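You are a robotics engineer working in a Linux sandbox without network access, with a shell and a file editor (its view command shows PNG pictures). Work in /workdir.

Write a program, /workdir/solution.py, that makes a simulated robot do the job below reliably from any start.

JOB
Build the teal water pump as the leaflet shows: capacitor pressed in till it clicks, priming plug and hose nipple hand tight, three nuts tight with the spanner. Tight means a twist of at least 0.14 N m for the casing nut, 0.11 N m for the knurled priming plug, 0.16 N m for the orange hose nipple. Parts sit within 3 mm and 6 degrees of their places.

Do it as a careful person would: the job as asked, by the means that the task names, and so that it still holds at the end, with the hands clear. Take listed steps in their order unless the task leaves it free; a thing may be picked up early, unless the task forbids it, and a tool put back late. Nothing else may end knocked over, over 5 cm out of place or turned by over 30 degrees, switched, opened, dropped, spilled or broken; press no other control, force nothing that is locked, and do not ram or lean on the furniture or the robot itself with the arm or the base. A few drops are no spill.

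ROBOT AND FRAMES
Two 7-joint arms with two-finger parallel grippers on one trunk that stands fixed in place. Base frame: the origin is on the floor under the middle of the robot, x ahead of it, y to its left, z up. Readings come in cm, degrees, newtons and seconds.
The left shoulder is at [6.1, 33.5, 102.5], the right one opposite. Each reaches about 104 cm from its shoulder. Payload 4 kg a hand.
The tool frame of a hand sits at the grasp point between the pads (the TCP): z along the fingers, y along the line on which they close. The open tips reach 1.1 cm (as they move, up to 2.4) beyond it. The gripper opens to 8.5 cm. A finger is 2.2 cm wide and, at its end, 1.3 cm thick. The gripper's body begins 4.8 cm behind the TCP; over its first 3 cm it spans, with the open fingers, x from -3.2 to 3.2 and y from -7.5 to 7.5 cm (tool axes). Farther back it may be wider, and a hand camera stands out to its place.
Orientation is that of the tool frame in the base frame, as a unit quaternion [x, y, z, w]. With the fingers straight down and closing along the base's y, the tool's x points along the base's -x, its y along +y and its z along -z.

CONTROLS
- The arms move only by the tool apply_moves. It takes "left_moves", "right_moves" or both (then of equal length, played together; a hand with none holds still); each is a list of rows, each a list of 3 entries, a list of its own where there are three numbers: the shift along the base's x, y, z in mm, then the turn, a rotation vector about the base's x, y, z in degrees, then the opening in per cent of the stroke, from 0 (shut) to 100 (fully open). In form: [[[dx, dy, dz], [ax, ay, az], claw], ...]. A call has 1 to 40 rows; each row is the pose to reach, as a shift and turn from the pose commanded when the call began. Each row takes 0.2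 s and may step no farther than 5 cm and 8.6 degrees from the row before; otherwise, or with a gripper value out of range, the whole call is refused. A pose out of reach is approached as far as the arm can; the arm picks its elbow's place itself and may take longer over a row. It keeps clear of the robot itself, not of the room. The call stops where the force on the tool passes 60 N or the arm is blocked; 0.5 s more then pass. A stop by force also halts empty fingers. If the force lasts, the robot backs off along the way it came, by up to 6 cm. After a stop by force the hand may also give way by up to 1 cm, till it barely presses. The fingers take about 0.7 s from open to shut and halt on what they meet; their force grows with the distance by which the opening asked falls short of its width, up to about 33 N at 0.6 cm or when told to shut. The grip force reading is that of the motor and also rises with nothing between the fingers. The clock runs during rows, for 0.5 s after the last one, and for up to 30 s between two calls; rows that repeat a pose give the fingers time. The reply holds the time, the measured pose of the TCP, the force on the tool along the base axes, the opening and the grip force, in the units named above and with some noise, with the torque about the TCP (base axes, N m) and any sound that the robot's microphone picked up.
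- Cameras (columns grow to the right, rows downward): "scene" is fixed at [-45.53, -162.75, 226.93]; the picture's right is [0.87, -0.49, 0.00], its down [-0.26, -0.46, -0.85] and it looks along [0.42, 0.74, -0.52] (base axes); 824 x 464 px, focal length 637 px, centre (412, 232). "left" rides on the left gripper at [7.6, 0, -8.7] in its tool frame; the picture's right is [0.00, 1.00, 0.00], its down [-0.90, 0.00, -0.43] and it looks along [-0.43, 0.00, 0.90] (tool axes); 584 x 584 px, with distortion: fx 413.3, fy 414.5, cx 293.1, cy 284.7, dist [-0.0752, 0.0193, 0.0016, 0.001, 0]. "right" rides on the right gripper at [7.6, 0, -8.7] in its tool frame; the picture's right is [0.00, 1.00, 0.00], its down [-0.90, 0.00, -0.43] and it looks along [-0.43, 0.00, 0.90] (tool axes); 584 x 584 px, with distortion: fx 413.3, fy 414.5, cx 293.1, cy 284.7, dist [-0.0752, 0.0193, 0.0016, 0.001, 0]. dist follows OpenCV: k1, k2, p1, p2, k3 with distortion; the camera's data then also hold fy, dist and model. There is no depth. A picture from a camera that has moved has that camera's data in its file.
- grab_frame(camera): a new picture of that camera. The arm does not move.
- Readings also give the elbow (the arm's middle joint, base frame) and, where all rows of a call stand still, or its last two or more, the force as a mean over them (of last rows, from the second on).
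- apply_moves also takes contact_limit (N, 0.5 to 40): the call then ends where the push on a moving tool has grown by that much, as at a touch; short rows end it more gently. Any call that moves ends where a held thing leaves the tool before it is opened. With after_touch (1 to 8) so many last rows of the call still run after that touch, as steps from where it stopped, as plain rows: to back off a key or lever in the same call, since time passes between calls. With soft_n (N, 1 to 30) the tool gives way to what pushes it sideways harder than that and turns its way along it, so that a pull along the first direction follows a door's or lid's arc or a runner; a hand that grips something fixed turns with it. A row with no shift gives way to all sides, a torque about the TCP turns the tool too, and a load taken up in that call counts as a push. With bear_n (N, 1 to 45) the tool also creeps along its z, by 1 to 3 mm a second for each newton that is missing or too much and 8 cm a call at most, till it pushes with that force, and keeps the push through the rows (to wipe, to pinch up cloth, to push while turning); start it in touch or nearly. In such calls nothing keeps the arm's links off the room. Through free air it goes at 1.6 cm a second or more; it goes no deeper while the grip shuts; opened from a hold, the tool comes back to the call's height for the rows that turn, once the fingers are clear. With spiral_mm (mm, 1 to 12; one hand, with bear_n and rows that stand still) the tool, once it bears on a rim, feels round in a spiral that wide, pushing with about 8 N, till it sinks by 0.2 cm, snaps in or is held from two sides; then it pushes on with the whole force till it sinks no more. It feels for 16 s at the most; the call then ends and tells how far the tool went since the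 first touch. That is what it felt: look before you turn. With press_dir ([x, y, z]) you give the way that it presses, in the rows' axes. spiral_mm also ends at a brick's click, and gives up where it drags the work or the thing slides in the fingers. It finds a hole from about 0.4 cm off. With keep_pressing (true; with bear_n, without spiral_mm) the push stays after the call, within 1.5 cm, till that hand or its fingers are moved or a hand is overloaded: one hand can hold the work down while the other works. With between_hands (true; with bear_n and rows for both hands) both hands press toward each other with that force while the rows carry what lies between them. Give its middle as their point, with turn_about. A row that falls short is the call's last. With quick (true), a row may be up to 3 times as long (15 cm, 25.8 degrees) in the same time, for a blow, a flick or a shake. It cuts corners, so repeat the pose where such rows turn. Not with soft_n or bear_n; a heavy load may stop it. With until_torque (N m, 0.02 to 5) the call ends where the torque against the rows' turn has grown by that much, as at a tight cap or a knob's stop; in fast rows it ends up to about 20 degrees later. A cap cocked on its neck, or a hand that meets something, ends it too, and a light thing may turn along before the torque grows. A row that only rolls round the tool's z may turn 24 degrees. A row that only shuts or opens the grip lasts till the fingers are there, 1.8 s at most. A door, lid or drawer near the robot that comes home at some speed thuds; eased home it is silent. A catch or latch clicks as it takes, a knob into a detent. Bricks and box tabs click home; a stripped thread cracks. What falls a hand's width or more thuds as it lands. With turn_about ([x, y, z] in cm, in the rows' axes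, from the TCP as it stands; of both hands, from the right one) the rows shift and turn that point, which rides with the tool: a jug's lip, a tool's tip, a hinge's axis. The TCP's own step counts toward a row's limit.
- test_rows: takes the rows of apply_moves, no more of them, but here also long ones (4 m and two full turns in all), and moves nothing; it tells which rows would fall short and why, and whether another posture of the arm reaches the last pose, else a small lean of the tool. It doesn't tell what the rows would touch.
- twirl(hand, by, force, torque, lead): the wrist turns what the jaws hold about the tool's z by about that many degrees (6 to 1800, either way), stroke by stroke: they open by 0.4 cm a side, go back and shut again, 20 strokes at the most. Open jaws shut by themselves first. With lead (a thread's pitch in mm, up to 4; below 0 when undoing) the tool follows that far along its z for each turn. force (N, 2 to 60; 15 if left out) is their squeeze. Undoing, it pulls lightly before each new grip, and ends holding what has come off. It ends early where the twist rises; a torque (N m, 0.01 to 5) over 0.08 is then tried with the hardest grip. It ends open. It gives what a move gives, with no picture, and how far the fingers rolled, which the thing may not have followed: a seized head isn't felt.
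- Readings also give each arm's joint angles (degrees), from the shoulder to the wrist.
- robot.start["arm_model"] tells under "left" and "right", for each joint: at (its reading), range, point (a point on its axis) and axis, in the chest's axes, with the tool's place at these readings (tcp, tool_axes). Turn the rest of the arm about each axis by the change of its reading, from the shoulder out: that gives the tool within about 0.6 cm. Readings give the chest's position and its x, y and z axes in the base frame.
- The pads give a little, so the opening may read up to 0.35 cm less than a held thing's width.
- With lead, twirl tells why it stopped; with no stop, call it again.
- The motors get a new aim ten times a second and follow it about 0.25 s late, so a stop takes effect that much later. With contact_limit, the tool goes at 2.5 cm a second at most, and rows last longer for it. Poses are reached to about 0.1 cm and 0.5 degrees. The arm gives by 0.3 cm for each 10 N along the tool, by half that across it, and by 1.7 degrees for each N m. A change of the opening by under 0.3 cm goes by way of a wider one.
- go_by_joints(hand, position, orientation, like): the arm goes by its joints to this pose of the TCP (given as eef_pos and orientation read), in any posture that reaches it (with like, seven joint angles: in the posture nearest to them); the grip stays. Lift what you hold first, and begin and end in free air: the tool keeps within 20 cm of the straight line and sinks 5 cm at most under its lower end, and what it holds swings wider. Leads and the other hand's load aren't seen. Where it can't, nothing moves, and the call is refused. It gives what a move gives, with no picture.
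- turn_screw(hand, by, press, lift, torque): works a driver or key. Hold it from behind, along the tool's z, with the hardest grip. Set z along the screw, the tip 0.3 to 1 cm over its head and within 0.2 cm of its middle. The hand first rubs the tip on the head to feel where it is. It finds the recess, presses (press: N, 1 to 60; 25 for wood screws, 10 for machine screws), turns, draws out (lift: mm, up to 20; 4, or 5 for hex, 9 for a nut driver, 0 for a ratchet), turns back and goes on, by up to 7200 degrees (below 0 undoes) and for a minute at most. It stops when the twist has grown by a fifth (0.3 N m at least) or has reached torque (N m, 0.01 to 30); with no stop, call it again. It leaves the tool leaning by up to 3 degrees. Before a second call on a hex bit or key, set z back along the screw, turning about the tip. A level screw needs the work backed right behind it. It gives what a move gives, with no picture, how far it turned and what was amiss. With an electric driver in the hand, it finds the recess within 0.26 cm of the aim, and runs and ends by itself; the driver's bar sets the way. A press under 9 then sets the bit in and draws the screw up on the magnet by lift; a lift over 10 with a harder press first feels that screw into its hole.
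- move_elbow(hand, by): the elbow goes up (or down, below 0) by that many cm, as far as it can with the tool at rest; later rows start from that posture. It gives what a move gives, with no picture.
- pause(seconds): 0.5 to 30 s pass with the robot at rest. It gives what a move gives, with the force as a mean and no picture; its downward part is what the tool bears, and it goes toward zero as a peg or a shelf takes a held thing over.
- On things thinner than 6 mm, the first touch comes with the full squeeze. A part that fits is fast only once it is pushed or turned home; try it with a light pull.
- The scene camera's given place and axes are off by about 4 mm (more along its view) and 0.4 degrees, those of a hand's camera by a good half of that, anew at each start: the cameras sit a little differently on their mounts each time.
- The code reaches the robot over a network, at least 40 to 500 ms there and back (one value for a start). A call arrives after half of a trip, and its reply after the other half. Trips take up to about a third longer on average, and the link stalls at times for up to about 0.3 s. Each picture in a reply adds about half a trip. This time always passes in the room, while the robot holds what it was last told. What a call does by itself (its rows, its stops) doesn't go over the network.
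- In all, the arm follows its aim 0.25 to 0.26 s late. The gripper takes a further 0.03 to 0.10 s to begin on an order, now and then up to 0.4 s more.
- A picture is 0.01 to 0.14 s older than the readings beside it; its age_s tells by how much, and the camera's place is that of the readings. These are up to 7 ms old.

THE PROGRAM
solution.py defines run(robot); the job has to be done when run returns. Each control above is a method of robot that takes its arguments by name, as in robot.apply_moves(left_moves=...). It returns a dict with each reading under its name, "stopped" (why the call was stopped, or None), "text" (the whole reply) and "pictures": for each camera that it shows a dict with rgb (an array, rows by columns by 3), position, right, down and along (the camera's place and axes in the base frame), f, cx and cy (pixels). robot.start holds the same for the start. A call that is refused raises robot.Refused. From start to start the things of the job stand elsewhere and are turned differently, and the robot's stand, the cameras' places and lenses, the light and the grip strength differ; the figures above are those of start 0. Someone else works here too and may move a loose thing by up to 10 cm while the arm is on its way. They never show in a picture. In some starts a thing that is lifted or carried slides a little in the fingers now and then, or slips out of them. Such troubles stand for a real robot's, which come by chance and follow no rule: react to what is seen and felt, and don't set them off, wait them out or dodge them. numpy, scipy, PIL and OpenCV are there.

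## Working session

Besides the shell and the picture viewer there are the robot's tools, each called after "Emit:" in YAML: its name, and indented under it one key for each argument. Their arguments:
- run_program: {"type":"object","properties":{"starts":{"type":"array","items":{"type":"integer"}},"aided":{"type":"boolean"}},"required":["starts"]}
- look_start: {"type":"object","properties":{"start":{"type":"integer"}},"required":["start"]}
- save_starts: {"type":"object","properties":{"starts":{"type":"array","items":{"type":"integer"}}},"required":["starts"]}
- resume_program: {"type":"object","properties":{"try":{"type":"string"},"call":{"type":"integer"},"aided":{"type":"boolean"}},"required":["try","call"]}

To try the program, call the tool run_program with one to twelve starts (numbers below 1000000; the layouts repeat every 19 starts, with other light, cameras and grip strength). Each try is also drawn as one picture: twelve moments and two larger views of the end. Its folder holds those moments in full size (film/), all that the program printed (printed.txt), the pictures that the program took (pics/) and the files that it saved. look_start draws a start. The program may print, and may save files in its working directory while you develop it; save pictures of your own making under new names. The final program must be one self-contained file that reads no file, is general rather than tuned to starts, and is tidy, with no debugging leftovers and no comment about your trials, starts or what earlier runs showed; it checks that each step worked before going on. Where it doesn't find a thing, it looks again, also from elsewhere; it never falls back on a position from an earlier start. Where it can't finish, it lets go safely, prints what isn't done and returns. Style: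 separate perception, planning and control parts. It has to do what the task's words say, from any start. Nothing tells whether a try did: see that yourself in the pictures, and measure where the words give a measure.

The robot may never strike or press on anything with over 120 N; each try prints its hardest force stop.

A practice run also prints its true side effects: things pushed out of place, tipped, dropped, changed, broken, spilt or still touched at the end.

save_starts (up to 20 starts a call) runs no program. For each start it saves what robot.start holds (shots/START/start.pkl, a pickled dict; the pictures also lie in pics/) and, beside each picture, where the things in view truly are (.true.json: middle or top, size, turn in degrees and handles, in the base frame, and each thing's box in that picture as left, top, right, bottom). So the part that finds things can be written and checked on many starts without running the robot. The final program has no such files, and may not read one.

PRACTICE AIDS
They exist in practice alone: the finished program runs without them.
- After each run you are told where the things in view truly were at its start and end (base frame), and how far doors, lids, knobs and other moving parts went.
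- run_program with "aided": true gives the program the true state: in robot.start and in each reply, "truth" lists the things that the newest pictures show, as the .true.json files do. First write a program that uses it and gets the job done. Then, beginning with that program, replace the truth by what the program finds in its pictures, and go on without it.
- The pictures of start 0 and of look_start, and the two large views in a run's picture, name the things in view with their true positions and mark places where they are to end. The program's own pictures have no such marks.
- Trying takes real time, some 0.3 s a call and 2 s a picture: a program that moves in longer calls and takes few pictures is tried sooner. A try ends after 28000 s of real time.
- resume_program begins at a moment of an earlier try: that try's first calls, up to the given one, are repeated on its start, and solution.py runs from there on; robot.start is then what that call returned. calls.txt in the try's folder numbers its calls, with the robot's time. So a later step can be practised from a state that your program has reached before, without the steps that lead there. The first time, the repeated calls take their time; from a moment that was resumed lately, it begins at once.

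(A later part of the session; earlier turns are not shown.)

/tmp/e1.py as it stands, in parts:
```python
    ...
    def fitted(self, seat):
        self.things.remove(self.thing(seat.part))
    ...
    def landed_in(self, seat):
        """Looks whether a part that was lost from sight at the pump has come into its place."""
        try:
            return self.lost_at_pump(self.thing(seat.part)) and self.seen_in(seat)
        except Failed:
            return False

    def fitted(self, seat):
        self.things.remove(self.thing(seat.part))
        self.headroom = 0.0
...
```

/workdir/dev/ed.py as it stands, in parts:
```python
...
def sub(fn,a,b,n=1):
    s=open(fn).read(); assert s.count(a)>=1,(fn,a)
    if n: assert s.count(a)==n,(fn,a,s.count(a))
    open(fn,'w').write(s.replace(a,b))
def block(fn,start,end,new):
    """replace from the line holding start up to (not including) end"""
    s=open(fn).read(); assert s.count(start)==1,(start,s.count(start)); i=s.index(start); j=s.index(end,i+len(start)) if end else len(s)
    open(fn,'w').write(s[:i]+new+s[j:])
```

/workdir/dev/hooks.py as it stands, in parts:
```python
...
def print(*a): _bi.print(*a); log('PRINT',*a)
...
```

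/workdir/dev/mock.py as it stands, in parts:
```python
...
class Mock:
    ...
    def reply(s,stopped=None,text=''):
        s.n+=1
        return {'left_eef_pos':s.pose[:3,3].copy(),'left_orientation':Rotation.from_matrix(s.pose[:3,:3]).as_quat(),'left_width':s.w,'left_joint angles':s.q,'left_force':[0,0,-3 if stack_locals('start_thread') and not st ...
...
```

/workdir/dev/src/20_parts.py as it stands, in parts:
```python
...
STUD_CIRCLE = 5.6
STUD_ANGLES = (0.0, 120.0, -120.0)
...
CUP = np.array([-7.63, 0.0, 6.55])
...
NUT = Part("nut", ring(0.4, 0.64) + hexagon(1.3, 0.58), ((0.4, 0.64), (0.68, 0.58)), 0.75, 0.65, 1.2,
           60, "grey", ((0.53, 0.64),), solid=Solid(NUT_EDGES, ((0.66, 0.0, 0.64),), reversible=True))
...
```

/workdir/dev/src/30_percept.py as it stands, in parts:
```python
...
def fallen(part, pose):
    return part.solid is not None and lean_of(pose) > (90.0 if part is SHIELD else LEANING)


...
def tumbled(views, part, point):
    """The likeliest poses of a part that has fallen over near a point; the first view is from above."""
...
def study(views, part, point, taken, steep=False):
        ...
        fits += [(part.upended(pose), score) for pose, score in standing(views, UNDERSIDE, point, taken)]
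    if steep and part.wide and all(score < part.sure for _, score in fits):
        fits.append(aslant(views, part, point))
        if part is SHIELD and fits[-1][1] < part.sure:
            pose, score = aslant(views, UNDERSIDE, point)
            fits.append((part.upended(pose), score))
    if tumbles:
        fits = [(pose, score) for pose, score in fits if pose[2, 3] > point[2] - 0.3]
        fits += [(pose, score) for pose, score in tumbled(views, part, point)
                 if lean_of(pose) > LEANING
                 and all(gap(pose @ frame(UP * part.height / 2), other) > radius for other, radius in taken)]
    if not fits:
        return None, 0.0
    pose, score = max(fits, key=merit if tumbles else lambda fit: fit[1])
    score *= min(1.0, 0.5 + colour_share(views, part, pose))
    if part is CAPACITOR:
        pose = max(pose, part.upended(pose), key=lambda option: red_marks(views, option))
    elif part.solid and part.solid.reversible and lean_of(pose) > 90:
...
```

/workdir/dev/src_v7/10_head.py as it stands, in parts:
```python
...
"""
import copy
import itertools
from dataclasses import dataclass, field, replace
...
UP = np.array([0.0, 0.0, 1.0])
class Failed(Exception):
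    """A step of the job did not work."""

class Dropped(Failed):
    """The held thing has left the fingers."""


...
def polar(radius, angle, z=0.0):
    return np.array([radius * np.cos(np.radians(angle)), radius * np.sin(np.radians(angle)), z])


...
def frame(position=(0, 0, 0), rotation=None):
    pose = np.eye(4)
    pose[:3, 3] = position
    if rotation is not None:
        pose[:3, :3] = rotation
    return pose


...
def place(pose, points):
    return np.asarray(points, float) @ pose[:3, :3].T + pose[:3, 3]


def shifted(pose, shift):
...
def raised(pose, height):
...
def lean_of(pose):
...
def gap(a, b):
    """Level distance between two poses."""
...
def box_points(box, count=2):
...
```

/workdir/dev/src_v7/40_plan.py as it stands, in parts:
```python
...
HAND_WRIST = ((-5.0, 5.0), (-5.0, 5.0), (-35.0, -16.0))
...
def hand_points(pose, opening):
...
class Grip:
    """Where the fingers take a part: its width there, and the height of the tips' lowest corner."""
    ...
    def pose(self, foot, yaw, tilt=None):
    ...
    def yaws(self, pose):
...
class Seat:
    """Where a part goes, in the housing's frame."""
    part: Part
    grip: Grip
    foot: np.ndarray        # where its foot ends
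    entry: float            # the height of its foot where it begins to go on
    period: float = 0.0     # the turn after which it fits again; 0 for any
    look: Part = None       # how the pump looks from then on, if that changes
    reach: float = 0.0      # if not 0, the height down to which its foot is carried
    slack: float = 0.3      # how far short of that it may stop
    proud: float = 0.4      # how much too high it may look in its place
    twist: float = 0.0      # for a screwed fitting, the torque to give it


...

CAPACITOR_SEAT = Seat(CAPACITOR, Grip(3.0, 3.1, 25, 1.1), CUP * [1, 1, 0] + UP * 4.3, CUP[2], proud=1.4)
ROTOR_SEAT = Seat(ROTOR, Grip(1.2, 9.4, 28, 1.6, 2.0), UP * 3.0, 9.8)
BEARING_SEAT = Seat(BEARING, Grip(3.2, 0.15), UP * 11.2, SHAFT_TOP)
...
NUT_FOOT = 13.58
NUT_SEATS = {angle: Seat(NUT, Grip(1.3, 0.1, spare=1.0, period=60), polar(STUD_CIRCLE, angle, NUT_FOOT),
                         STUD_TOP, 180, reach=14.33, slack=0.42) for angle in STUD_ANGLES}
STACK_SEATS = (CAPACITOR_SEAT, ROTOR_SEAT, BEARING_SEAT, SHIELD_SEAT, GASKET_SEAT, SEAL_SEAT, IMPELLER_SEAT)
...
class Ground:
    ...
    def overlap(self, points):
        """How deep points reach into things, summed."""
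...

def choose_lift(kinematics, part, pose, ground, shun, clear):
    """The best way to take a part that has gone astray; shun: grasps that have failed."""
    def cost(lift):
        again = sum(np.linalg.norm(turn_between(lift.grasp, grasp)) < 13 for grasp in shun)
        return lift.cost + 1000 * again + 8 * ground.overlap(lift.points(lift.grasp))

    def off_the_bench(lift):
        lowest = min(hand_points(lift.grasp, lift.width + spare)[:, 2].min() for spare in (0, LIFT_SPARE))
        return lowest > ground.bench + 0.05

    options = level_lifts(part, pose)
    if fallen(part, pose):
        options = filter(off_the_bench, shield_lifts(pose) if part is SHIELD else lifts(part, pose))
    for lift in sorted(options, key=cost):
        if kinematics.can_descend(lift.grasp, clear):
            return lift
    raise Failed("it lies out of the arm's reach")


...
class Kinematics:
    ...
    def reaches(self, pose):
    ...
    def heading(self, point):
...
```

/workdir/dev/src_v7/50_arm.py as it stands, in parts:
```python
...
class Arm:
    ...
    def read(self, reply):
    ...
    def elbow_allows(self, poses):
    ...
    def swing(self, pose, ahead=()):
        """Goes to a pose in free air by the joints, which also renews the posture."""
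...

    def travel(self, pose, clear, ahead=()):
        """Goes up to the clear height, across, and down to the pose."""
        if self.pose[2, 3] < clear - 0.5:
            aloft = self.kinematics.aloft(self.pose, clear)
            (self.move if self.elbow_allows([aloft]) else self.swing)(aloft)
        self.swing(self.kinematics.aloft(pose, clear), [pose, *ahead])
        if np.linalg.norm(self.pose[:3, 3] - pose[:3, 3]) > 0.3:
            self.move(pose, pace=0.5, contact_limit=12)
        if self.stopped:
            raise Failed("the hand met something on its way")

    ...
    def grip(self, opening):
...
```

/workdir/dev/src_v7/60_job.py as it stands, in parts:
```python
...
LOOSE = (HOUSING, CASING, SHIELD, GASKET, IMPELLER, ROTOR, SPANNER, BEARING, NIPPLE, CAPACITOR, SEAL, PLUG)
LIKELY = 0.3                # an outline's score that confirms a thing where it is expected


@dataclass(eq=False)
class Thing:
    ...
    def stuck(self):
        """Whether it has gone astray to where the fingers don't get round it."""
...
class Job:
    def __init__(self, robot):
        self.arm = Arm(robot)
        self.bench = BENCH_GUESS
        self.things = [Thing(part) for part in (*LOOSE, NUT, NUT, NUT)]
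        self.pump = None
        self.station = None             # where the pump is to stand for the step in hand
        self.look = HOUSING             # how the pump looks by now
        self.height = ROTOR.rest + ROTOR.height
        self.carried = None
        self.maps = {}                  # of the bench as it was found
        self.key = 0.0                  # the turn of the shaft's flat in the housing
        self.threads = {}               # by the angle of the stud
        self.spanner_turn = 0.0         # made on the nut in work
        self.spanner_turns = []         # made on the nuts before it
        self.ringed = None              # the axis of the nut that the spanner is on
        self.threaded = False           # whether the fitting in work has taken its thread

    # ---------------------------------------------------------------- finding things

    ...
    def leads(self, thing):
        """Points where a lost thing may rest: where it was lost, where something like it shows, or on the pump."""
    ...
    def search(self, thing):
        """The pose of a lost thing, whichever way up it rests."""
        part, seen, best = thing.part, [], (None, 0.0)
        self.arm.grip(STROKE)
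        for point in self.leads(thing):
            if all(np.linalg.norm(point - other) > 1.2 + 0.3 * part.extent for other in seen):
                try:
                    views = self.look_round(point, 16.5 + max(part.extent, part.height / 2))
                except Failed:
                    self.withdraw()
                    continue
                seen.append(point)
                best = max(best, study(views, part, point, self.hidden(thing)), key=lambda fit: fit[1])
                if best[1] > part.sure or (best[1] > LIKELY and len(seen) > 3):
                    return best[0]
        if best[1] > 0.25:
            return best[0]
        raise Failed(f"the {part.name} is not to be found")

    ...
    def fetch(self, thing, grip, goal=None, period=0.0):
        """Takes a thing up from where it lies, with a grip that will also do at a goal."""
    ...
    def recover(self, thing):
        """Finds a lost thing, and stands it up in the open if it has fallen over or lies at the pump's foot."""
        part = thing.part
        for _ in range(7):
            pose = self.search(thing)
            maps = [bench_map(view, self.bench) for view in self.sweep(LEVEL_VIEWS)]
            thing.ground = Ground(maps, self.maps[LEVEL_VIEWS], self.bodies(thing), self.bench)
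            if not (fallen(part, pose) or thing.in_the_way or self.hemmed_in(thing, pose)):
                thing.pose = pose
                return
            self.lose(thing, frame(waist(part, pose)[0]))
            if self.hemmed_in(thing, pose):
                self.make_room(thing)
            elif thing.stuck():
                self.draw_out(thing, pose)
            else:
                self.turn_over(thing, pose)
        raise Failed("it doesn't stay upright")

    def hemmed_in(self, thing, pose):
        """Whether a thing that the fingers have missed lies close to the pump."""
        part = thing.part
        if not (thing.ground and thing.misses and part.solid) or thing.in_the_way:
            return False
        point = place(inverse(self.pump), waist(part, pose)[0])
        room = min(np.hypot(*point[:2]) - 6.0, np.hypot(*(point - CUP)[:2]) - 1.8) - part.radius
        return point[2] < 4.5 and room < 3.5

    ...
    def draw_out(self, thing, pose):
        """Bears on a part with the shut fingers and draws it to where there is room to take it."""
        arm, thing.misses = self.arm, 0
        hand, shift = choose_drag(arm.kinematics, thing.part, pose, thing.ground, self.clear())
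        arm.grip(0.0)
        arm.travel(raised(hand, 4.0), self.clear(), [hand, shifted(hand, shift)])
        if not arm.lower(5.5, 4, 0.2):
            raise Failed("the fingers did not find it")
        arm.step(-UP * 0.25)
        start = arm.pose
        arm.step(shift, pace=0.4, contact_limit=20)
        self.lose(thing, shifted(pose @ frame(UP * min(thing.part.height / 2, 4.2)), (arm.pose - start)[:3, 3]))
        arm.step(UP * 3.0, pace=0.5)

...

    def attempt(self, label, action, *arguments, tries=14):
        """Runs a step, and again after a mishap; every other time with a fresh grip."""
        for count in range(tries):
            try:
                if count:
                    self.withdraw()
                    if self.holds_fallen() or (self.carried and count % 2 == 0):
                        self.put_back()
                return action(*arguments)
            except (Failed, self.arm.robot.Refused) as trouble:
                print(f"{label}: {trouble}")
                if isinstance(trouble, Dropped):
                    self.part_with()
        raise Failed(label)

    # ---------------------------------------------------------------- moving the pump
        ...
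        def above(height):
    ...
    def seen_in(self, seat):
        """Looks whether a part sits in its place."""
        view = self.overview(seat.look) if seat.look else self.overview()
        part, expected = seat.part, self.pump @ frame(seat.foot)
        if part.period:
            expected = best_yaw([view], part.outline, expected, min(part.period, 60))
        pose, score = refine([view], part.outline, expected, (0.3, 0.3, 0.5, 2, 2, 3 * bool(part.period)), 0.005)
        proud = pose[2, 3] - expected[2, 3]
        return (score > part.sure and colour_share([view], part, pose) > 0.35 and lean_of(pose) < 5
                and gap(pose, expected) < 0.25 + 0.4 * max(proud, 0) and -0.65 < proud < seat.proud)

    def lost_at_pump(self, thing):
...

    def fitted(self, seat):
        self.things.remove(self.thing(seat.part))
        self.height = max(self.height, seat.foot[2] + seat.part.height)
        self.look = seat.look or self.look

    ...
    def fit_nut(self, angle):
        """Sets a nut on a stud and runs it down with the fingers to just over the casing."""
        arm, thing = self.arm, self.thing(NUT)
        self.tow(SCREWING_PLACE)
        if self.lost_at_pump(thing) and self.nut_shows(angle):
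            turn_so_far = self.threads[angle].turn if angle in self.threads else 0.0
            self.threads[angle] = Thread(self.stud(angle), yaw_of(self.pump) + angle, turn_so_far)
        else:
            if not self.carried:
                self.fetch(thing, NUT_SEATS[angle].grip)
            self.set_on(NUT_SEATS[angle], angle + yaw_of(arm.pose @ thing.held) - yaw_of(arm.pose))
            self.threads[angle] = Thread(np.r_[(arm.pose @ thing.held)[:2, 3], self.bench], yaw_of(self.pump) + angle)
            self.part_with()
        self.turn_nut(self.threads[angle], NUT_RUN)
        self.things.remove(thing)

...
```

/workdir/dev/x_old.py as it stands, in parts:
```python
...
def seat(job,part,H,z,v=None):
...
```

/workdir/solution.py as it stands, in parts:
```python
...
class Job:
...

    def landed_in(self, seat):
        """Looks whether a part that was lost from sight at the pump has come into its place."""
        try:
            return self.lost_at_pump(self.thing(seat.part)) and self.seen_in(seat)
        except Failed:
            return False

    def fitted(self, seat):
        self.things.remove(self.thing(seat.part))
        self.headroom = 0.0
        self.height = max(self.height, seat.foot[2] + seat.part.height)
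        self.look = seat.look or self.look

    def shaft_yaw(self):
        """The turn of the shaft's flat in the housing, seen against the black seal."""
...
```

```bash
cd /workdir; grep -H "search study" runs/0[23]*/log.txt | sed -E 's#runs/##; s#/log.txt: +search study##; s/ -> \([^)]*\) y[-0-9.]+//; s/axis b[-0-9]+ //' | grep -v 033_start45 | awk '{print}' | grep -E " nut " | cut -c1-120; grep -n "^NUT = " -A6 dev/src/20_parts.py
```

```text
029_start10 nut at [61.5 12.7 74.1] l0.0 mid [61.51 12.71 75.61] s0.79
029_start12 nut at [69.  36.8 74.1] l70.4 mid [68.35 35.24 76.32] s0.09
029_start12 nut at [63.  38.  74.1] l0.0 mid [63.01 38.01 74.44] s0.76
029_start15 nut at [62.7 15.6 74.1] l0.0 mid [63.27 15.47 75.74] s0.66
029_start2 nut at [61.5 10.7 74.1] l0.0 mid [61.51 10.76 75.63] s0.67
029_start5 nut at [59.5 14.4 74.1] l0.0 mid [59.44 14.41 75.55] s0.61
029_start9 nut at [67.9 26.8 74. ] l0.0 mid [67.12 25.17 74.3 ] s0.56
029_start9 nut at [67.2 25.2 74. ] l0.0 mid [67.17 25.22 74.29] s0.53
030_start10 nut at [70.7 25.5 74.1] l0.0 mid [69.7  23.35 74.38] s0.57
030_start23 nut at [62.5 29.7 74.1] l89.0 mid [63.33 30.7  74.48] s0.16
030_start23 nut at [62.5 29.7 74.1] l88.2 mid [64.1  29.35 75.13] s0.15
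030_start23 nut at [62.5 29.7 74.1] l88.7 mid [63.39 30.27 76.32] s0.22
030_start23 nut at [62.5 29.7 74.1] l87.7 mid [63.45 30.19 77.14] s0.14
030_start23 nut at [62.5 29.7 74.1] l88.9 mid [63.35 30.44 75.55] s0.20
030_start23 nut at [62.5 29.7 74.1] l88.2 mid [63.32 31.33 75.38] s0.21
030_start23 nut at [62.5 29.7 74.1] l85.2 mid [63.36 30.71 75.88] s0.17
030_start23 nut at [62.5 29.7 74.1] l88.1 mid [63.34 31.21 74.31] s0.17
030_start23 nut at [62.5 29.7 74.1] l84.5 mid [63.41 30.05 74.49] s0.19
030_start23 nut at [62.5 29.7 74.1] l88.5 mid [64.1  28.76 75.18] s0.20
030_start23 nut at [62.5 29.7 74.1] l82.5 mid [63.49 30.66 74.04] s0.15
030_start23 nut at [62.5 29.7 74.1] l84.4 mid [63.4  30.57 74.46] s0.20
030_start23 nut at [62.5 29.7 74.1] l87.8 mid [63.43 30.18 77.29] s0.14
031_start4 nut at [62.8 24.9 74. ] l84.2 mid [62.5  24.52 74.74] s0.26
031_start4 nut at [61.5 12.8 74. ] l0.0 mid [61.49 12.74 75.55] s0.70
031_start9 nut at [67.9 26.8 74. ] l12.4 mid [67.54 25.71 74.38] s0.54
031_start9 nut at [67.6 25.6 74. ] l11.9 mid [67.5  25.81 74.42] s0.56
031_start9 nut at [63.8 24.5 74. ] l0.0 mid [64.18 24.37 74.36] s0.56
032_start5 nut at [63.5 33.3 74.1] l0.0 mid [63.96 33.53 74.42] s0.66
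032_start5 nut at [64.  33.5 74.1] l0.0 mid [63.97 33.53 74.39] s0.67
032_start5 nut at [64.  33.5 74.1] l0.0 mid [63.95 33.54 74.39] s0.69
032_start5 nut at [64.  33.5 74.1] l0.0 mid [63.95 33.53 74.4 ] s0.66
032_start5 nut at [64.  33.5 74.1] l0.0 mid [63.96 33.53 74.41] s0.68
032_start5 nut at [64.  33.5 74.1] l0.0 mid [63.96 33.52 74.4 ] s0.69
032_start5 nut at [65.3 25.7 74.1] l80.5 mid [63.69 27.41 78.66] s0.25
032_start5 nut at [65.3 28.4 74.1] l0.0 mid [65.25 28.44 74.38] s0.68
032_start5 nut at [65.3 28.4 74.1] l0.0 mid [65.28 28.45 74.4 ] s0.68
032_start5 nut at [65.3 28.4 74.1] l0.0 mid [65.29 28.45 74.4 ] s0.68
032_start5 nut at [65.3 28.5 74.1] l0.0 mid [65.29 28.46 74.42] s0.69
032_start5 nut at [61.3 21.5 74.1] l63.6 mid [62.83 19.44 80.1 ] s0.14
032_start5 nut at [63.3 25.5 74.1] l0.0 mid [63.34 25.49 74.42] s0.67
032_start5 nut at [63.1 20.5 74.1] l0.0 mid [63.04 20.39 74.35] s0.47
032_start9 nut at [67.9 33.5 74. ] l0.0 mid [68.03 33.62 74.37] s0.79
032_start9 nut at [68.  33.6 74. ] l0.0 mid [68.01 33.61 74.41] s0.79
032_start9 nut at [68.  33.6 74. ] l0.0 mid [68.03 33.62 74.35] s0.78
032_start9 nut at [68.  33.6 74. ] l0.0 mid [68.   33.61 74.44] s0.74
032_start9 nut at [68.  33.6 74. ] l0.0 mid [68.01 33.61 74.38] s0.74
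032_start9 nut at [68.  33.6 74. ] l0.0 mid [67.99 33.61 74.45] s0.74
032_start9 nut at [68.  33.6 74. ] l0.0 mid [68.02 33.62 74.37] s0.74
032_start9 nut at [65.  31.2 74. ] l0.0 mid [64.84 31.32 74.4 ] s0.75
032_start9 nut at [63.  42.9 74. ] l0.0 mid [62.95 42.86 74.33] s0.51
200:NUT = Part("nut", ring(0.4, 0.64) + hexagon(1.3, 0.58), ((0.4, 0.64), (0.68, 0.58)), 0.75, 0.65, 1.2,
201-           60, "grey", ((0.53, 0.64),), solid=Solid(NUT_EDGES, ((0.66, 0.0, 0.64),), reversible=True))
202-PLUG = Part("priming plug", ring(1.0, 2.18) + rod(1.1, 1.0, 2.0), ((1.04, 2.18),), 1.1, 2.2, 1.0, 0,
203-            "brass", ((0.3, 2.2), (0.7, 2.2), (0.85, 0.95), (0.2, 0.2)), solid=lathed((0.44, 0, 0.8), (1.06, 0.8, 2.16)))
204-NIPPLE = Part("hose nipple", ring(0.575, 4.71) + ring(0.82, 4.71) + ring(1.6, 2.28),
205-              ((0.575, 4.71), (0.82, 4.71), (1.6, 2.28)), 1.65, 4.7, 0.9, 0, "red", ((1.3, 2.3),),
206-              solid=lathed((0.98, 0.04, 0.9), (1.63, 0.9, 2.3), (0.87, 2.3, 4.7), bore=0.575))
```

```bash
cd /workdir; for d in runs/02[4-9]_start* runs/03*_start*; do f=$d/log.txt; [ -f $f ] || continue; grep -B1 -E "PRINT.*slipped out" $f | grep -v "^--" | paste - - | sed -E "s/ t[0-9.]+ / /; s/F\[[^]]*\](M\[[^]]*\])? T\[[^]]*\]//; s/ g[0-9.]+ e[-0-9]+//; s/head pan,tilt: \[[^]]*\]//; s/stopped.*PRINT//; s/: it slipped.*//; s/PRINT//; s#^#${d:5} #" | cut -c1-150; done; grep -l -i "drill" runs/0[23]*/log.txt | tr '\n' ' '
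```

```text
024_start2 #153 apply [4] [96.8,1.3,-15.1] r15.1 c0  -> [73.6,30.18,95.93] y0.3 l0.2  w0.0  fitting the end shield
025_start10 #248 apply [3] [0.0,0.0,30.0] r0.0 c0  -> [55.92,41.5,80.68] y0.2 l0.0  w1.56 	 fitting the shaft seal
025_start2 #468 go_by   -> [63.88,14.07,99.23] y0.1 l6.8  w0.0 heard: thud |  setting down what is held
027_start1 #357 apply [3] [0,0,0] r0.0 c0 {'bear_n': 8,'spiral_mm': 2.5,'press_dir': [0,0,-1]} -> [72.6,30.55,91.35] y-64.5 l1.1  w0.01 the left tool 
027_start11 #147 apply [5] [0.1,-0.2,148.6] r0.3 c0  -> [72.15,44.03,96.45] y-0.5 l1.0  w0.0  fitting the end shield
027_start14 #1123 go_by   -> [68.63,19.43,97.88] y0.2 l0.0  w0.01  screwing in the priming plug
027_start4 #54 go_by   -> [59.16,30.24,97.12] y-0.0 l25.2  w2.89 heard: thud	 fitting the capacitor
027_start6 #403 apply [6] [-0.6,-0.4,161.8] r0.2 c0  -> [61.95,18.52,96.98] y-4.4 l0.0  w0.03 heard: thud	 running down nut 2
029_start2 #295 apply [7] [1.2,0.5,196.4] r0.2 c0  -> [57.09,24.14,95.39] y-167.9 l35.8  w0.0  again
029_start4 #152 apply [5] [0.8,0.3,149.6] r0.2 c0  -> [70.77,44.85,96.38] y-0.3 l0.3  w0.02 heard: thud |  fitting the end shield
030_start19 #949 apply [3] [0.0,0.0,30.0] r0.0 c0  -> [68.39,19.93,81.63] y0.2 l0.3  w2.12 	 screwing in the priming plug
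030_start23 #409 go_by   -> [61.75,29.68,102.47] y-0.3 l19.6  w0.02 heard: thud |  running down nut 2
031_start1 #239 apply [3] [0.0,0.0,30.0] r0.0 c0  -> [77.17,42.01,81.31] y4.7 l6.0  w0.01  fitting the end shield
031_start1 #386 apply [5] [-0.8,-0.4,144.8] r0.1 c0  -> [56.87,29.69,94.8] y54.4 l0.3  w0.0  fitting the impeller
031_start11 #253 apply [5] [-0.1,0.1,144.8] r0.2 c0  -> [58.06,33.74,94.72] y51.8 l0.2  w0.0  fitting the impeller
031_start12 #150 apply [3] [0.0,0.0,30.0] r0.0 c0  -> [74.64,44.15,81.33] y-0.3 l0.2  w0.0  fitting the end shield
031_start4 #358 go_by   -> [62.31,24.96,100.77] y0.5 l13.2  w0.0 heard: thud |  nut
031_start6 #149 go_by   -> [64.55,30.97,97.3] y1.1 l14.5  w0.0  fitting the end shield
032_start36 #160 apply [4] [97.4,0.6,-15.1] r15.1 c0  -> [72.32,30.47,96.68] y0.2 l2.9  w0.0  fitting the end shield
032_start9 #712 apply [3] [0.0,0.0,30.0] r0.0 c0  -> [58.37,34.65,79.02] y-55.2 l10.5  w0.0  again
032_start9 #752 apply [3] [0.0,0.0,30.0] r0.0 c0  -> [58.21,34.72,79.49] y-55.2 l10.1  w0.0  again
033_start36 #320 go_by   -> [69.64,34.48,94.16] y-28.0 l21.5  w0.0  fitting the casing
033_start37 #180 apply [5] [-0.3,-0.7,135.0] r0.3 c0  -> [51.45,54.36,94.56] y-89.8 l0.3  w0.0 heard: thud	 fitting the gasket
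033_start41 #148 apply [3] [0.0,0.0,30.0] r0.0 c0  -> [70.81,44.67,81.45] y0.0 l0.1  w0.0  fitting the end shield
033_start41 #192 go_by   -> [64.33,30.54,97.28] y0.2 l14.9  w0.0  fitting the end shield
033_start41 #425 apply [3] [0.0,0.0,30.0] r0.0 c0  -> [71.72,42.66,81.38] y-30.0 l0.1  w0.0  fitting the end shield
033_start45 #400 go_by   -> [64.78,37.7,103.59] y15.2 l18.7  w0.0  | heard: thud |  running down nut 2
runs/029_start10/log.txt runs/029_start12/log.txt runs/029_start15/log.txt runs/029_start2/log.txt runs/029_start5/log.txt runs/029_start9/log.txt 
```

```bash
cd /workdir; for b in 024 025 027 030 032 033; do echo -n "$b n=$(ls -d runs/${b}_* | wc -l): "; for d in runs/${b}_start*; do grep -m1 "STEP 8 " $d/log.txt | sed -E 's/.*call ([0-9]+) t([0-9.]+) real ([0-9]+).*/\1\/\2\/\3/' | tr '\n' ' '; done; echo; done; nproc; grep -n "MAP_STEP =" dev/src/*.py; grep -n "^def fallen" -A6 dev/src/*.py; cat dev/hooks.py | sed -n 40,110p
```

```text
024 n=6: 257/419.9/483 276/450.9/516 262/432.4/524 
025 n=10: 349/780.4/763 353/597.2/653 323/573.4/640 286/484.0/596 272/558.2/598 271/542.8/582 
027 n=10: 285/503.2/538 276/625.4/578 292/534.5/539 274/534.6/551 268/500.0/558 271/517.4/557 282/569.0/564 
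030 n=12: 295/640.3/1045 277/611.0/991 286/535.5/938 269/493.4/880 290/603.1/1029 277/515.7/899 270/539.8/913 273/504.7/911 
032 n=12: 275/539.2/956 279/529.6/954 267/552.8/955 275/519.3/964 282/535.8/987 282/530.2/946 277/624.3/1043 
033 n=12: 278/523.7/981 322/630.2/1139 273/561.9/1012 278/524.3/971 705/1543.5/2412 286/540.0/1011 272/614.0/1081 317/668.2/1166 276/516.6/1010 280/531.5/997 
2
dev/src/30_percept.py:349:MAP_STEP = 0.15
dev/src/30_percept.py:355:def fallen(part, pose):
dev/src/30_percept.py-356-    return part.solid is not None and lean_of(pose) > (90.0 if part is SHIELD else LEANING)
dev/src/30_percept.py-357-
dev/src/30_percept.py-358-
dev/src/30_percept.py-359-def is_mat(image):
dev/src/30_percept.py-360-    return np.hypot((image[..., 0] / image[..., 1] - 0.9) / 0.06, (image[..., 2] / image[..., 1] - 0.98) / 0.1) < 1
dev/src/30_percept.py-361-
        return g
class _P(pickle.Pickler):
    def persistent_id(s,o): return next(k for k,v in globals().items() if v is o) if isinstance(o,Part) else None
class _U(pickle.Unpickler):
    def persistent_load(s,n): return globals()[n] if n.isupper() else next(v for v in globals().values() if isinstance(v,Part) and v.name==n)
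    def find_class(s,m,n): return globals()[n] if n in ('Thing','Kinematics','Grip','Ground','Thread') else super().find_class(m,n)
def _plain(t): return None if t is None else dict(t.__dict__)
def checkpoint(job, index):
    a=job.arm; d={k:v for k,v in job.__dict__.items() if k not in ('arm','things','carried','maps')}
    if job.maps and not _os.path.exists('maps.pkl'): pickle.dump({k:[(i.astype(np.float16),c) for i,c in v] for k,v in job.maps.items()},open('maps.pkl','wb'))
    d['threads']={k:dict(v.__dict__) for k,v in job.threads.items()}
    st=dict(job=d, things=[_plain(t) for t in job.things], carried=next((i for i,t in enumerate(job.things) if t is job.carried),None),
            arm={k:v for k,v in a.__dict__.items() if k not in ('robot','kinematics','reply','heard')}, kin=a.kinematics.__dict__, n=DEV['n'], index=index, t=DEV['last']['t'])
    _os.makedirs('ck',exist_ok=True); _P(open(f"ck/{DEV['n']:04d}.pkl",'wb')).dump(st)
def restore(robot):
    r=robot.start
    if 'left_eef_pos' not in r: r=robot.pause(seconds=0.5); DEV['n']+=1
    DEV['last']=r; best=[]
    for fn in _glob.glob('/workdir/runs/*/ck/*.pkl'):
        try: st=_U(open(fn,'rb')).load()
        except Exception: continue
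        best.append((np.linalg.norm(st['arm']['pose'][:3,3]-r['left_eef_pos'])+np.abs(st['arm']['angles']-r['left_joint angles']).max()/2+abs(st['t']-r['t'])/20,fn,st))
    d,fn,st=min(best,key=lambda b:b[0]); log('RESTORED',fn,round(d,2)); DEV['n']+=st['n']
    arm = Arm.__new__(Arm); arm.robot = robot; arm.kinematics = Kinematics.__new__(Kinematics); arm.kinematics.__dict__.update(st['kin'])
    arm.__dict__.update(st['arm']); arm.heard=''; arm.read(r)
    robot.start=dict(r,arm_model=dict(left=dict(at=[0]*7,range=[[0,1]]*7,point=np.ones((7,3)),axis=np.ones((7,3)),tcp=[0,0,0],tool_axes=np.eye(3))))
    job=_Job(robot); job.arm=arm; job.__dict__.update(st['job']); job.threads={k:Thread(**v) for k,v in job.threads.items()}
    mp=_os.path.dirname(_os.path.dirname(fn))+'/maps.pkl'
    if _os.path.exists(mp): job.maps={k:[(i.astype(np.float32),c) for i,c in v] for k,v in pickle.load(open(mp,'rb')).items()}
    job.things=[Thing(**t) for t in st['things']]; job.carried=None if st['carried'] is None else job.things[st['carried']]
    return job, st['index']
def _logged(name, show):
    f=globals()[name]
    def g(*a,**k):
        r=f(*a,**k); c=_sys._getframe(1)
        if 'self' in c.f_locals or c.f_code.co_name in ('sight_ring','<listcomp>'):
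            try: log('   ',c.f_code.co_name,name,show(r,*a))
            except Exception as e: log('logfail',e)
        return r
    globals()[name]=g
_logged('refine',lambda r,v,o,p,*a:f"{fmt(r[0])} d{np.round((r[0]-p)[:3,3],2)} dy{wrap(yaw_of(r[0])-yaw_of(p)):.1f} s{r[1]:.2f}")
_logged('detect',lambda r,v,part,*a:part.name+' '+' | '.join(f"{fmt(p)} s{s:.2f}" for p,s in r[:2]))
_logged('in_hand',lambda r,v,part,h,*a:f"{part.name} {fmt(v.tool@r[0])} change {rel(inverse(h)@r[0])} s{r[1]:.2f}")
_logged('sight_ring',lambda r,*a:r and f"corner {r[2]:.1f} askew {wrap(r[2]-yaw_of(r[0]),60):.1f} miss {np.round(r[1]-r[0][:3,3],2)}")
_logged('with_flat_found',lambda r,*a:fmt(r))
_logged('choose_grasp',lambda r,*a:r)
_logged('spanner_sweep',lambda r,*a:r and np.round(r,1))
_logged('study',lambda r,v,part,pt,*a:f"{part.name} at {np.round(pt,1)} -> "+(f"{fmt(r[0])} axis b{bearing_of(r[0][:3,2]):.0f} mid {np.round(place(r[0],UP*part.height/2),2)} s{r[1]:.2f}" if r[0] is not None else 'None'))
_logged('novelties',lambda r,*a:[np.round(p[:2],1).tolist() for p in r[:10]])
_logged('choose_lift',lambda r,*a:f"{np.round(r.grasp[:3,3],2)} yaw {yaw_of(r.grasp):.0f} tilt {180-lean_of(r.grasp):.0f} w{r.width:.1f} set {r.tilt:.0f} cost {r.cost:.0f}")
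_logged('choose_spot',lambda r,*a:fmt(r))
_logged('choose_drag',lambda r,*a:f'{fmt(r[0])} shift {np.round(r[1],1)}')
_logged('calibrate',lambda r,*a:rel(r))
def _method(cls,name,show):
    f=getattr(cls,name)
    def g(s,*a,**k):
        r=f(s,*a,**k); log('   ',name,show(r)); return r
    setattr(cls,name,g)
_method(Job,'foot_height',lambda r:f"{r:.2f}")
_method(Job,'shaft_yaw',lambda r:f"{r:.1f}")
_method(Job,'tighten',lambda r:f"TURNED {DEV['job'].spanner_turns} call {DEV['n']} real {_time.time()-DEV['t0']:.0f}")
_method(Job,'pull',lambda r:r)
_method(Job,'turn_nut',lambda r:f"THREADS {[(t.turn,t.firm) for t in DEV['job'].threads.values()]} real {_time.time()-DEV['t0']:.0f}")
_method(Job,'make_room',lambda r:f"ROOM {fmt(DEV['job'].pump)}")
_method(Job,'topple',lambda r:"TOPPLED")
_method(Arm,'twist',lambda r:f"{r:.3f}")
_Job=Job
class _Stop(BaseException): pass
def _make(robot):
    if robot.start.get('t',1)<0.01: job,index=_Job(robot),0
    else: job,index=restore(robot)
```

```bash
cd /workdir; cp -r dev/src dev/src_v8; python3 - <<'E'
exec(open('dev/ed.py').read())
# rise
block(A,'    def travel(self, pose, clear, ahead=()):','        self.swing(self.kinematics.aloft(pose, clear)','''    def rise(self, clear):
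        """Goes up to the clear height; where the stretched arm doesn't lift its load, it draws it in."""
        for inward, short in ((0.0, 0.5), (1.5, 1.5), (3.0, 1.5)):
            if self.pose[2, 3] > clear - short:
                return
            start = shifted(self.pose, polar(-inward, self.kinematics.heading(self.pose[:3, 3])))
            aloft = self.kinematics.aloft(start, clear)
            (self.move if self.elbow_allows([aloft]) else self.swing)(aloft)
            if self.stopped and "blocked" not in self.stopped:
                break
        if self.pose[2, 3] < clear - 1.5:
            raise Failed("the hand doesn't get up")

    def travel(self, pose, clear, ahead=()):
        """Goes up to the clear height, across, and down to the pose."""
        self.rise(clear)
''')
# seats
sub(P,'''    twist: float = 0.0      # for a screwed''','''    aside: float = 0.3      # and how far to one side
    twist: float = 0.0      # for a screwed''')
sub(P,'''CUP * [1, 1, 0] + UP * 4.3, CUP[2], proud=1.4)''','''CUP * [1, 1, 0] + UP * 4.3, CUP[2],
                      proud=1.4, aside=0.7)''')
sub(J,'gap(pose, expected) < 0.25 + 0.4 * max(proud, 0) and','gap(pose, expected) < seat.aside + 0.4 * max(proud, 0) and')
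block(J,'    def landed_in(self, seat):','    def fitted(self, seat):','''    def landed_in(self, seat):
        """Looks, from above and then from all sides, whether a part that was lost at the pump is in its place."""
        thing = self.thing(seat.part)
        if not self.lost_at_pump(thing):
            return False
        with contextlib.suppress(Failed):
            if self.seen_in(seat):
                return True
        self.recover(thing)
        expected = self.pump @ frame(seat.foot)
        proud = thing.pose[2, 3] - expected[2, 3]
        return gap(thing.pose, expected) < seat.aside and -0.5 < proud < 0.6 * seat.proud and lean_of(thing.pose) < 4

''')
sub(H,'import copy\n','import contextlib\nimport copy\n')
# time
sub(H,'''class Dropped(Failed):''','''class GaveUp(Exception):
    """There is no use in trying a step any longer."""


class Dropped(Failed):''')
sub(J,'''LIKELY = 0.3                # an outline's score that confirms a thing where it is expected
''','''LIKELY = 0.3                # an outline's score that confirms a thing where it is expected
STEP_TIME, JOB_TIME = 1500.0, 4200.0    # seconds after which no further search or try is begun
''')
sub(J,'''        self.threaded = False           # whether the fitting in work has taken its thread
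''','''        self.threaded = False           # whether the fitting in work has taken its thread
        self.deadline = STEP_TIME
''')
sub(J,'''        for point in self.leads(thing):
            if all(''','''        for point in self.leads(thing):
            self.mind_time(f"the {part.name} is not to be had")
            if all(''')
sub(J,'''    def attempt(self, label, action, *arguments, tries=14):
        """Runs a step, and again after a mishap; every other time with a fresh grip."""
        for count in range(tries):
            try:
                if count:
''','''    def mind_time(self, trouble):
        if self.arm.reply["t"] > self.deadline:
            raise GaveUp(trouble)

    def attempt(self, label, action, *arguments, tries=14):
        """Runs a step, and again after a mishap; every other time with a fresh grip."""
        now = self.arm.reply["t"]
        self.deadline = np.clip(JOB_TIME, now + STEP_TIME / 5, now + STEP_TIME)
        for count in range(tries):
            try:
                if count:
                    self.mind_time(f"{label} goes on failing")
''')
sub(J,'''        raise Failed(label)
''','''        raise GaveUp(f"{label} goes on failing")
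''')
sub(J,'''    except Failed:
        print("The hand could not''','''    except GaveUp:
        print("The hand could not''')
# nuts on their side are rare, and straight edges pass for them
sub(V,'''        fits += [(pose, score) for pose, score in tumbled(views, part, point)
''','''        trust = 0.55 if part is NUT else 1.0        # any straight edge looks much like a nut on its side
        fits += [(pose, trust * score) for pose, score in tumbled(views, part, point)
''')
# drag first
sub(P,'''def choose_lift(kinematics''','''def can_take_plumb(kinematics, grip, pose, ground):
    """Whether the upright hand gets down to a low part, clear of all that is tall."""
    def free(grasp):
        points = np.vstack([hand_points(grasp, grip.width + grip.spare), place(grasp, box_points(HAND_WRIST, 5))])
        return kinematics.reaches(raised(grasp, 4)) and ground.overlap(points[points[:, 2] > ground.bench + 2.5]) < 1

    return any(free(grip.pose(pose[:3, 3], yaw)) for yaw in grip.yaws(pose) if abs(yaw) < 125)


def choose_lift(kinematics''')
sub(J,'''            if not (fallen(part, pose) or thing.in_the_way or self.hemmed_in(thing, pose)):
''','''            cramped = self.cramped(thing, pose)
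            if not (fallen(part, pose) or thing.in_the_way or cramped or self.hemmed_in(thing, pose)):
''')
sub(J,'''            elif thing.stuck():
                self.draw_out(thing, pose)
            else:''','''            elif thing.stuck() or cramped:
                self.draw_out(thing, pose)
            else:''')
sub(J,'''    def hemmed_in(self, thing, pose):''','''    def cramped(self, thing, pose):
        """Whether a nut lies flat on the bench where the hand can't come at it from straight above."""
        return (thing.part is NUT and thing.misses < 2 and pose[2, 3] < self.bench + 2.0 and not fallen(NUT, pose)
                and not can_take_plumb(self.arm.kinematics, NUT_GRIP, pose, thing.ground))

    def hemmed_in(self, thing, pose):''')
sub(J,'''        arm, thing.misses = self.arm, 0
''','''        arm, thing.misses = self.arm, 0 if thing.stuck() else thing.misses + 1
''')
sub(P,'''NUT_SEATS = {angle: Seat(NUT, Grip(1.3, 0.1, spare=1.0, period=60), polar(STUD_CIRCLE, angle, NUT_FOOT),
                         STUD_TOP, 180, reach=14.33, slack=0.42) for angle in STUD_ANGLES}''','''NUT_GRIP = Grip(1.3, 0.1, spare=1.0, period=60)
NUT_SEATS = {angle: Seat(NUT, NUT_GRIP, polar(STUD_CIRCLE, angle, NUT_FOOT), STUD_TOP, 180, reach=14.33, slack=0.42)
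             for angle in STUD_ANGLES}''')
sub(J,'self.fetch(thing, NUT_SEATS[angle].grip)','self.fetch(thing, NUT_GRIP)')
E
sed -n 110,175p dev/hooks.py; grep -n "def standing" -A28 dev/src/30_percept.py; cat dev/mock.py | head -60
```

```text
    else: job,index=restore(robot)
    DEV['job']=job; steps=list(job.steps()); job.steps=lambda: steps[index:]
    attempt=job.attempt; labels=[s[0] for s in steps]
    def wrapped(label,*a,**k):
        if label in labels:
            i=labels.index(label); hide=[job.__dict__.pop(n) for n in ('steps','attempt')]
            try: checkpoint(job,i)
            except Exception as e: log('CKFAIL',repr(e))
            job.steps,job.attempt=hide
            log(f"STEP {i} {label} call {DEV['n']} t{DEV['last']['t']} real {_time.time()-DEV['t0']:.0f} cpu {_time.process_time():.0f}")
            if DEV['stop'] is not None and i>=DEV['stop']: raise _Stop()
        return attempt(label,*a,**k)
    job.attempt=wrapped
    return job
_run=run
def run(robot):
    global Job
    spy = Spy(robot); DEV['last'] = robot.start; Job=_make
    try: (DEV.get('body') or _run)(spy)
    except _Stop: pass
    except Exception: say(_tb.format_exc())
    finally: import resource; say('rss',resource.getrusage(0).ru_maxrss>>10,'real', round(_time.time()-DEV['t0']), 'calls', DEV['n'], 't', DEV['last']['t'], 'cpu', round(_time.process_time()))
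def which_start(robot):
    for k in range(19):
        s=pickle.load(open(f'/workdir/shots/{k}/start.pkl','rb'))
        if np.allclose(s['left_eef_pos'],robot.start['left_eef_pos'],atol=0.08) and np.allclose(s['right_eef_pos'],robot.start['right_eef_pos'],atol=0.08): return k
GRIPS={s.part:s.grip for s in (CAPACITOR_SEAT,ROTOR_SEAT,BEARING_SEAT,SHIELD_SEAT,GASKET_SEAT,SEAL_SEAT,IMPELLER_SEAT,CASING_SEAT,NUT_SEATS[0.0],PLUG_SEAT,NIPPLE_SEAT)}; GRIPS[SPANNER]=SPANNER_GRIP
def inject(job,mode,rng):
    """lets go of the carried thing as a slip would"""
    arm=job.arm; thing=job.carried; arm.load=0; w=arm.width+0.3
    top=arm.kinematics.within_reach(raised(arm.aim,job.clear(job.hang())-arm.aim[2,3]))
    if mode=='rise':
        n=6; k=rng.integers(0,n); pts=[(between(arm.aim,top,(i+1)/n),w if i>=k else 0) for i in range(n)]
    elif mode in ('corner','foot'):
        side=1 if yaw_of(job.pump)>-30 else -1; r=thing.part.radius
        local,yaw=((-6.3-0.3*r,side*(3.4+0.7*r),0),-45*side) if mode=='corner' else (polar(7.0+r,side*95),-75*side)
        pose=frame(place(job.pump,local)+UP*(3.0+job.hang()),hand_axes(yaw_of(job.pump)+yaw,52)); pose=shifted(pose,-1.0*pose[:3,2]*[1,1,0])
        arm.travel(pose,job.clear(9),[pose]); k=0; pts=[(pose,w+0.6)]
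    elif mode=='transit':
        arm.move(top); end=arm.kinematics.within_reach(shifted(top,np.r_[(job.pump-top)[:2,3]*0.8-[4,0],0]))
        n=7; k=rng.integers(0,n); pts=[(between(arm.aim,end,(i+1)/n),w if i>=k else 0) for i in range(n)]
    else:
        g=Ground(job.maps[LEVEL_VIEWS],job.maps[LEVEL_VIEWS],job.bodies(thing),job.bench); ring_=np.vstack([ring(r,0.1).points for r in (1,2,3,4.5)])
        spots=[np.array([x,y,job.bench]) for x in np.arange(56,76,1.0) for y in np.arange(10,50,1.0)]
        spot=min(spots,key=lambda s:g.overlap(ring_+s)+3*rng.random())
        pose=frame(spot+UP*mode[1],hand_axes(rng.uniform(-30,30),mode[0])); arm.travel(pose,job.clear(9),[pose]); k=0; pts=[(pose,w+1)]
    arm.follow(pts+[(pts[-1][0],pts[-1][1])]*3)
    job.lose(thing,pts[min(k+1,len(pts)-1)][0]@thing.held@frame(UP*min(thing.part.height/2,4.2))); job.carried=None; arm.wait(2)
    log('INJECT',thing.part.name,mode,k,'near',np.round(thing.near[:3,3],1))
def invert(job,thing):
    global level_lifts
    keep=level_lifts; pose=thing.pose
    def fake(part,p):
        for yaw in STUD_ANGLES: yield Lift(p@Grip(4.15,2.08,-4).pose(np.zeros(3),yaw),4.15,86,0)
    level_lifts=fake; thing.ground=Ground(job.maps[LEVEL_VIEWS],job.maps[LEVEL_VIEWS],job.bodies(thing),job.bench)
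    try: job.turn_over(thing,pose)
    finally: level_lifts=keep; thing.shun=(); thing.misses=0
    log('INJECT invert')
def drills(robot,plan,seed,limit=2700,station=None):
    job=_make(robot); arm=job.arm; rng=np.random.default_rng(seed)
    for s in job.steps()[:2]: job.attempt(*s)
    if station is not None: job.attempt('tow',job.tow,station)
    for part,mode in plan:
        if _time.time()-DEV['t0']>limit: break
        thing=next((t for t in job.things if t.part is part),None); grip=GRIPS[part]
        if thing is None: continue
474:def standing(views, part, point, taken):
475-    """The likeliest poses of a part that stands near a point, straight or a little tipped."""
476-    area = around(frame(point), 1.5 + part.extent)
477-    found = [fit for rise in (0, 1, 2) for fit in detect(views, part, point[2] + rise, area, taken, 2, 0.6)]
478-    fits = []
479-    for pose, _ in sorted(found, key=lambda fit: -fit[1])[:2]:
480-        straight, tipped = (refine(views, part.outline, pose, (0.3, 0.3, 0.4, lean, lean, 4 * bool(part.period)), 0.002)
481-                            for lean in (0, 10))
482-        if part in (SHIELD, UNDERSIDE, CASING):
483-            tipped = max(tipped, propped(views, part, pose, range(6, 37, 6)), key=lambda fit: fit[1])
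484-        fits.append(tipped if tipped[1] > straight[1] + 0.04 * (part.radius < 3) else straight)
485-    return fits
486-
487-
488-def study(views, part, point, taken, steep=False):
489-    """The pose of a part that has come to rest near a point, whichever way up, and its score.
490-
491-    steep: whether there is something high for it to lean on.
492-    """
493-    def merit(fit):
494-        edges = sum(len(part.solid.seen_from(place(inverse(fit[0]), view.eye))[0]) for view in views)
495-        return agreement(views, part.solid, fit[0])[0] * edges ** 0.25 * (0.3 + colour_share(views, part, fit[0]))
496-
497-    if part is PLUG:
498-        views = [view.tinted() for view in views]
499-    fits, tumbles = standing(views, part, point, taken), part.solid and part is not SHIELD
500-    if part is SHIELD:
501-        fits += [(part.upended(pose), score) for pose, score in standing(views, UNDERSIDE, point, taken)]
502-    if steep and part.wide and all(score < part.sure for _, score in fits):
# kinematic mock: checks code paths, reach and elbow on all layouts.  python3 dev/mock.py 0 1 2
import sys,json,pickle,glob,types
exec(open('/workdir/dev/pt.py').read())
def stack_locals(name):
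    f=sys._getframe()
    while f:
        if f.f_code.co_name==name: return f.f_locals
        f=f.f_back
class Mock:
    class Refused(Exception): pass
    def __init__(s,k):
        s.start=pickle.load(open(f'/workdir/shots/{k}/start.pkl','rb')); st=s.start
        s.kin=Kinematics(st['arm_model']['left'],np.array(st['chest position']))
        s.q=np.array(st['left_joint angles']); s.pose=frame(st['left_eef_pos'],Rotation.from_quat(st['left_orientation']).as_matrix()); s.w=8.5; s.n=0; s.rows=0; s.elbow=0; s.stretch=(0,''); s.tw=0; s.wrist=(0,'')
        seen={}
        for fn in glob.glob(f'/workdir/shots/{k}/pics/*.true.json'):
            for t in json.load(open(fn))['things']: seen[(t['name'],tuple(t['centre']))]=t
        s.world=true_poses(types.SimpleNamespace(truth=list(seen.values())))
        have=[q for q,p in s.world]
        for q,p in ((SPANNER,upright((52,15.7,75.3),-85)),(CAPACITOR,upright((69,4,75.8))),(NIPPLE,upright((70,11,74.9))),(PLUG,upright((70,17,75))),(CASING,upright((82,14,74))),(ROTOR,upright((80,56,75.6)))):
            if q not in have: s.world.append((q,p))
        s.world+=[(NUT,upright((62,y,75.2))) for y in (10,14.5,19)[:3-have.count(NUT)]]
    def reply(s,stopped=None,text=''):
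        s.n+=1
        return {'left_eef_pos':s.pose[:3,3].copy(),'left_orientation':Rotation.from_matrix(s.pose[:3,:3]).as_quat(),'left_width':s.w,'left_joint angles':s.q,'left_force':[0,0,-3 if stack_locals('start_thread') and not stack_locals('set_on') else 0],'left_wrist_torque':[0,0,s.tw],'stopped':stopped,'text':text+' snap'}
    def goto(s,p):
        for _ in range(4): s.q=s.q+s.kin.correction(s.q,p,1)[0]
        s.pose=p; pts=s.kin.forward(s.q)[1]; s.elbow=max(s.elbow,pts[3,1]); s.wrist=max(s.wrist,(round(pts[5,1],1),LABEL[0]) if s.n>26 else (0,'')); s.stretch=max(s.stretch,(round(float(np.linalg.norm(place(p,[0,0,-WRIST_BACK])-s.kin.shoulder)),1),LABEL[0]))
        if pts[5,1]>54.5 and "-v" in sys.argv: print(LABEL[0],[f.function for f in __import__("inspect").stack()[3:8]],fmt(p),np.round(pts[5],1))
        if (s.q<s.kin.range[:,0]).any() or (s.q>s.kin.range[:,1]).any(): s.lim=getattr(s,'lim',0)+1; s.lim<3 and print('JOINT LIMIT',LABEL[0],np.round(s.q))
    def go_by_joints(s,hand,position,orientation,like=None):
        if hand=='left': s.q=np.array(like); s.goto(frame(position,Rotation.from_quat(orientation).as_matrix()))
        return s.reply()
    def move_elbow(s,**k): print('ELBOW',LABEL[0]); return s.reply()
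    def pause(s,seconds): return s.reply()
    def grab_frame(s,camera): return {'pictures':{'left':None}}
    def twirl(s,**k): return s.reply('the twist rose to the torque','rose to the torque')
    def apply_moves(s,left_moves,**k):
        assert 1<=len(left_moves)<=40,len(left_moves); base=s.pose; prev=base; g=3 if k.get('quick') else 1; s.rows+=len(left_moves)
        so=stack_locals('set_on'); job=JOB[0]
        for d,r,c in left_moves:
            p=frame(base[:3,3]+np.array(d)/10,Rotation.from_rotvec(r,degrees=True).as_matrix()@base[:3,:3])
            assert np.linalg.norm((p-prev)[:3,3])<=5*g and np.linalg.norm(turn_between(prev,p))<=8.6*g,(LABEL,np.linalg.norm(turn_between(prev,p)))
            if so and 'depth' in so and 'contact_limit' in k and (p@job.carried.held)[2,3]-74<so['depth']: return s.reply("force changed; row's line")
            prev=p; s.goto(p); w=c*0.085; f=stack_locals('take')
            floor=job.arm.load or (1.3 if stack_locals('turn_nut') else 3.68 if stack_locals('haul') else f['width'] if f else 0)
            s.w=max(w,floor)
        pl=stack_locals('pull'); s.tw=0; tn=stack_locals('turn_nut')
        if tn and tn['thread'].turn>2195: s.tw=0.1
        if pl and (job.spanner_turn>20 or len(job.spanner_turns)>2): s.tw=0.3
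        return s.reply()
class View:
    def __init__(s,p,tool,w,m): s.tool=tool
    def correct(s,m): pass
def calibrate(v): return np.eye(4)
def detect(views,part,foot,area,taken=(),**k):
    job=JOB[0]
    if part.name in('pump','housing') and job.pump is not None: return [(job.pump,0.8)]
    return [(p,0.8) for q,p in job.arm.robot.world if q is part and area[0]<p[0,3]<area[1] and area[2]<p[1,3]<area[3] and all(gap(p,o)>r for o,r in taken)]
def refine(v,o,p,*a): return p,0.8
```

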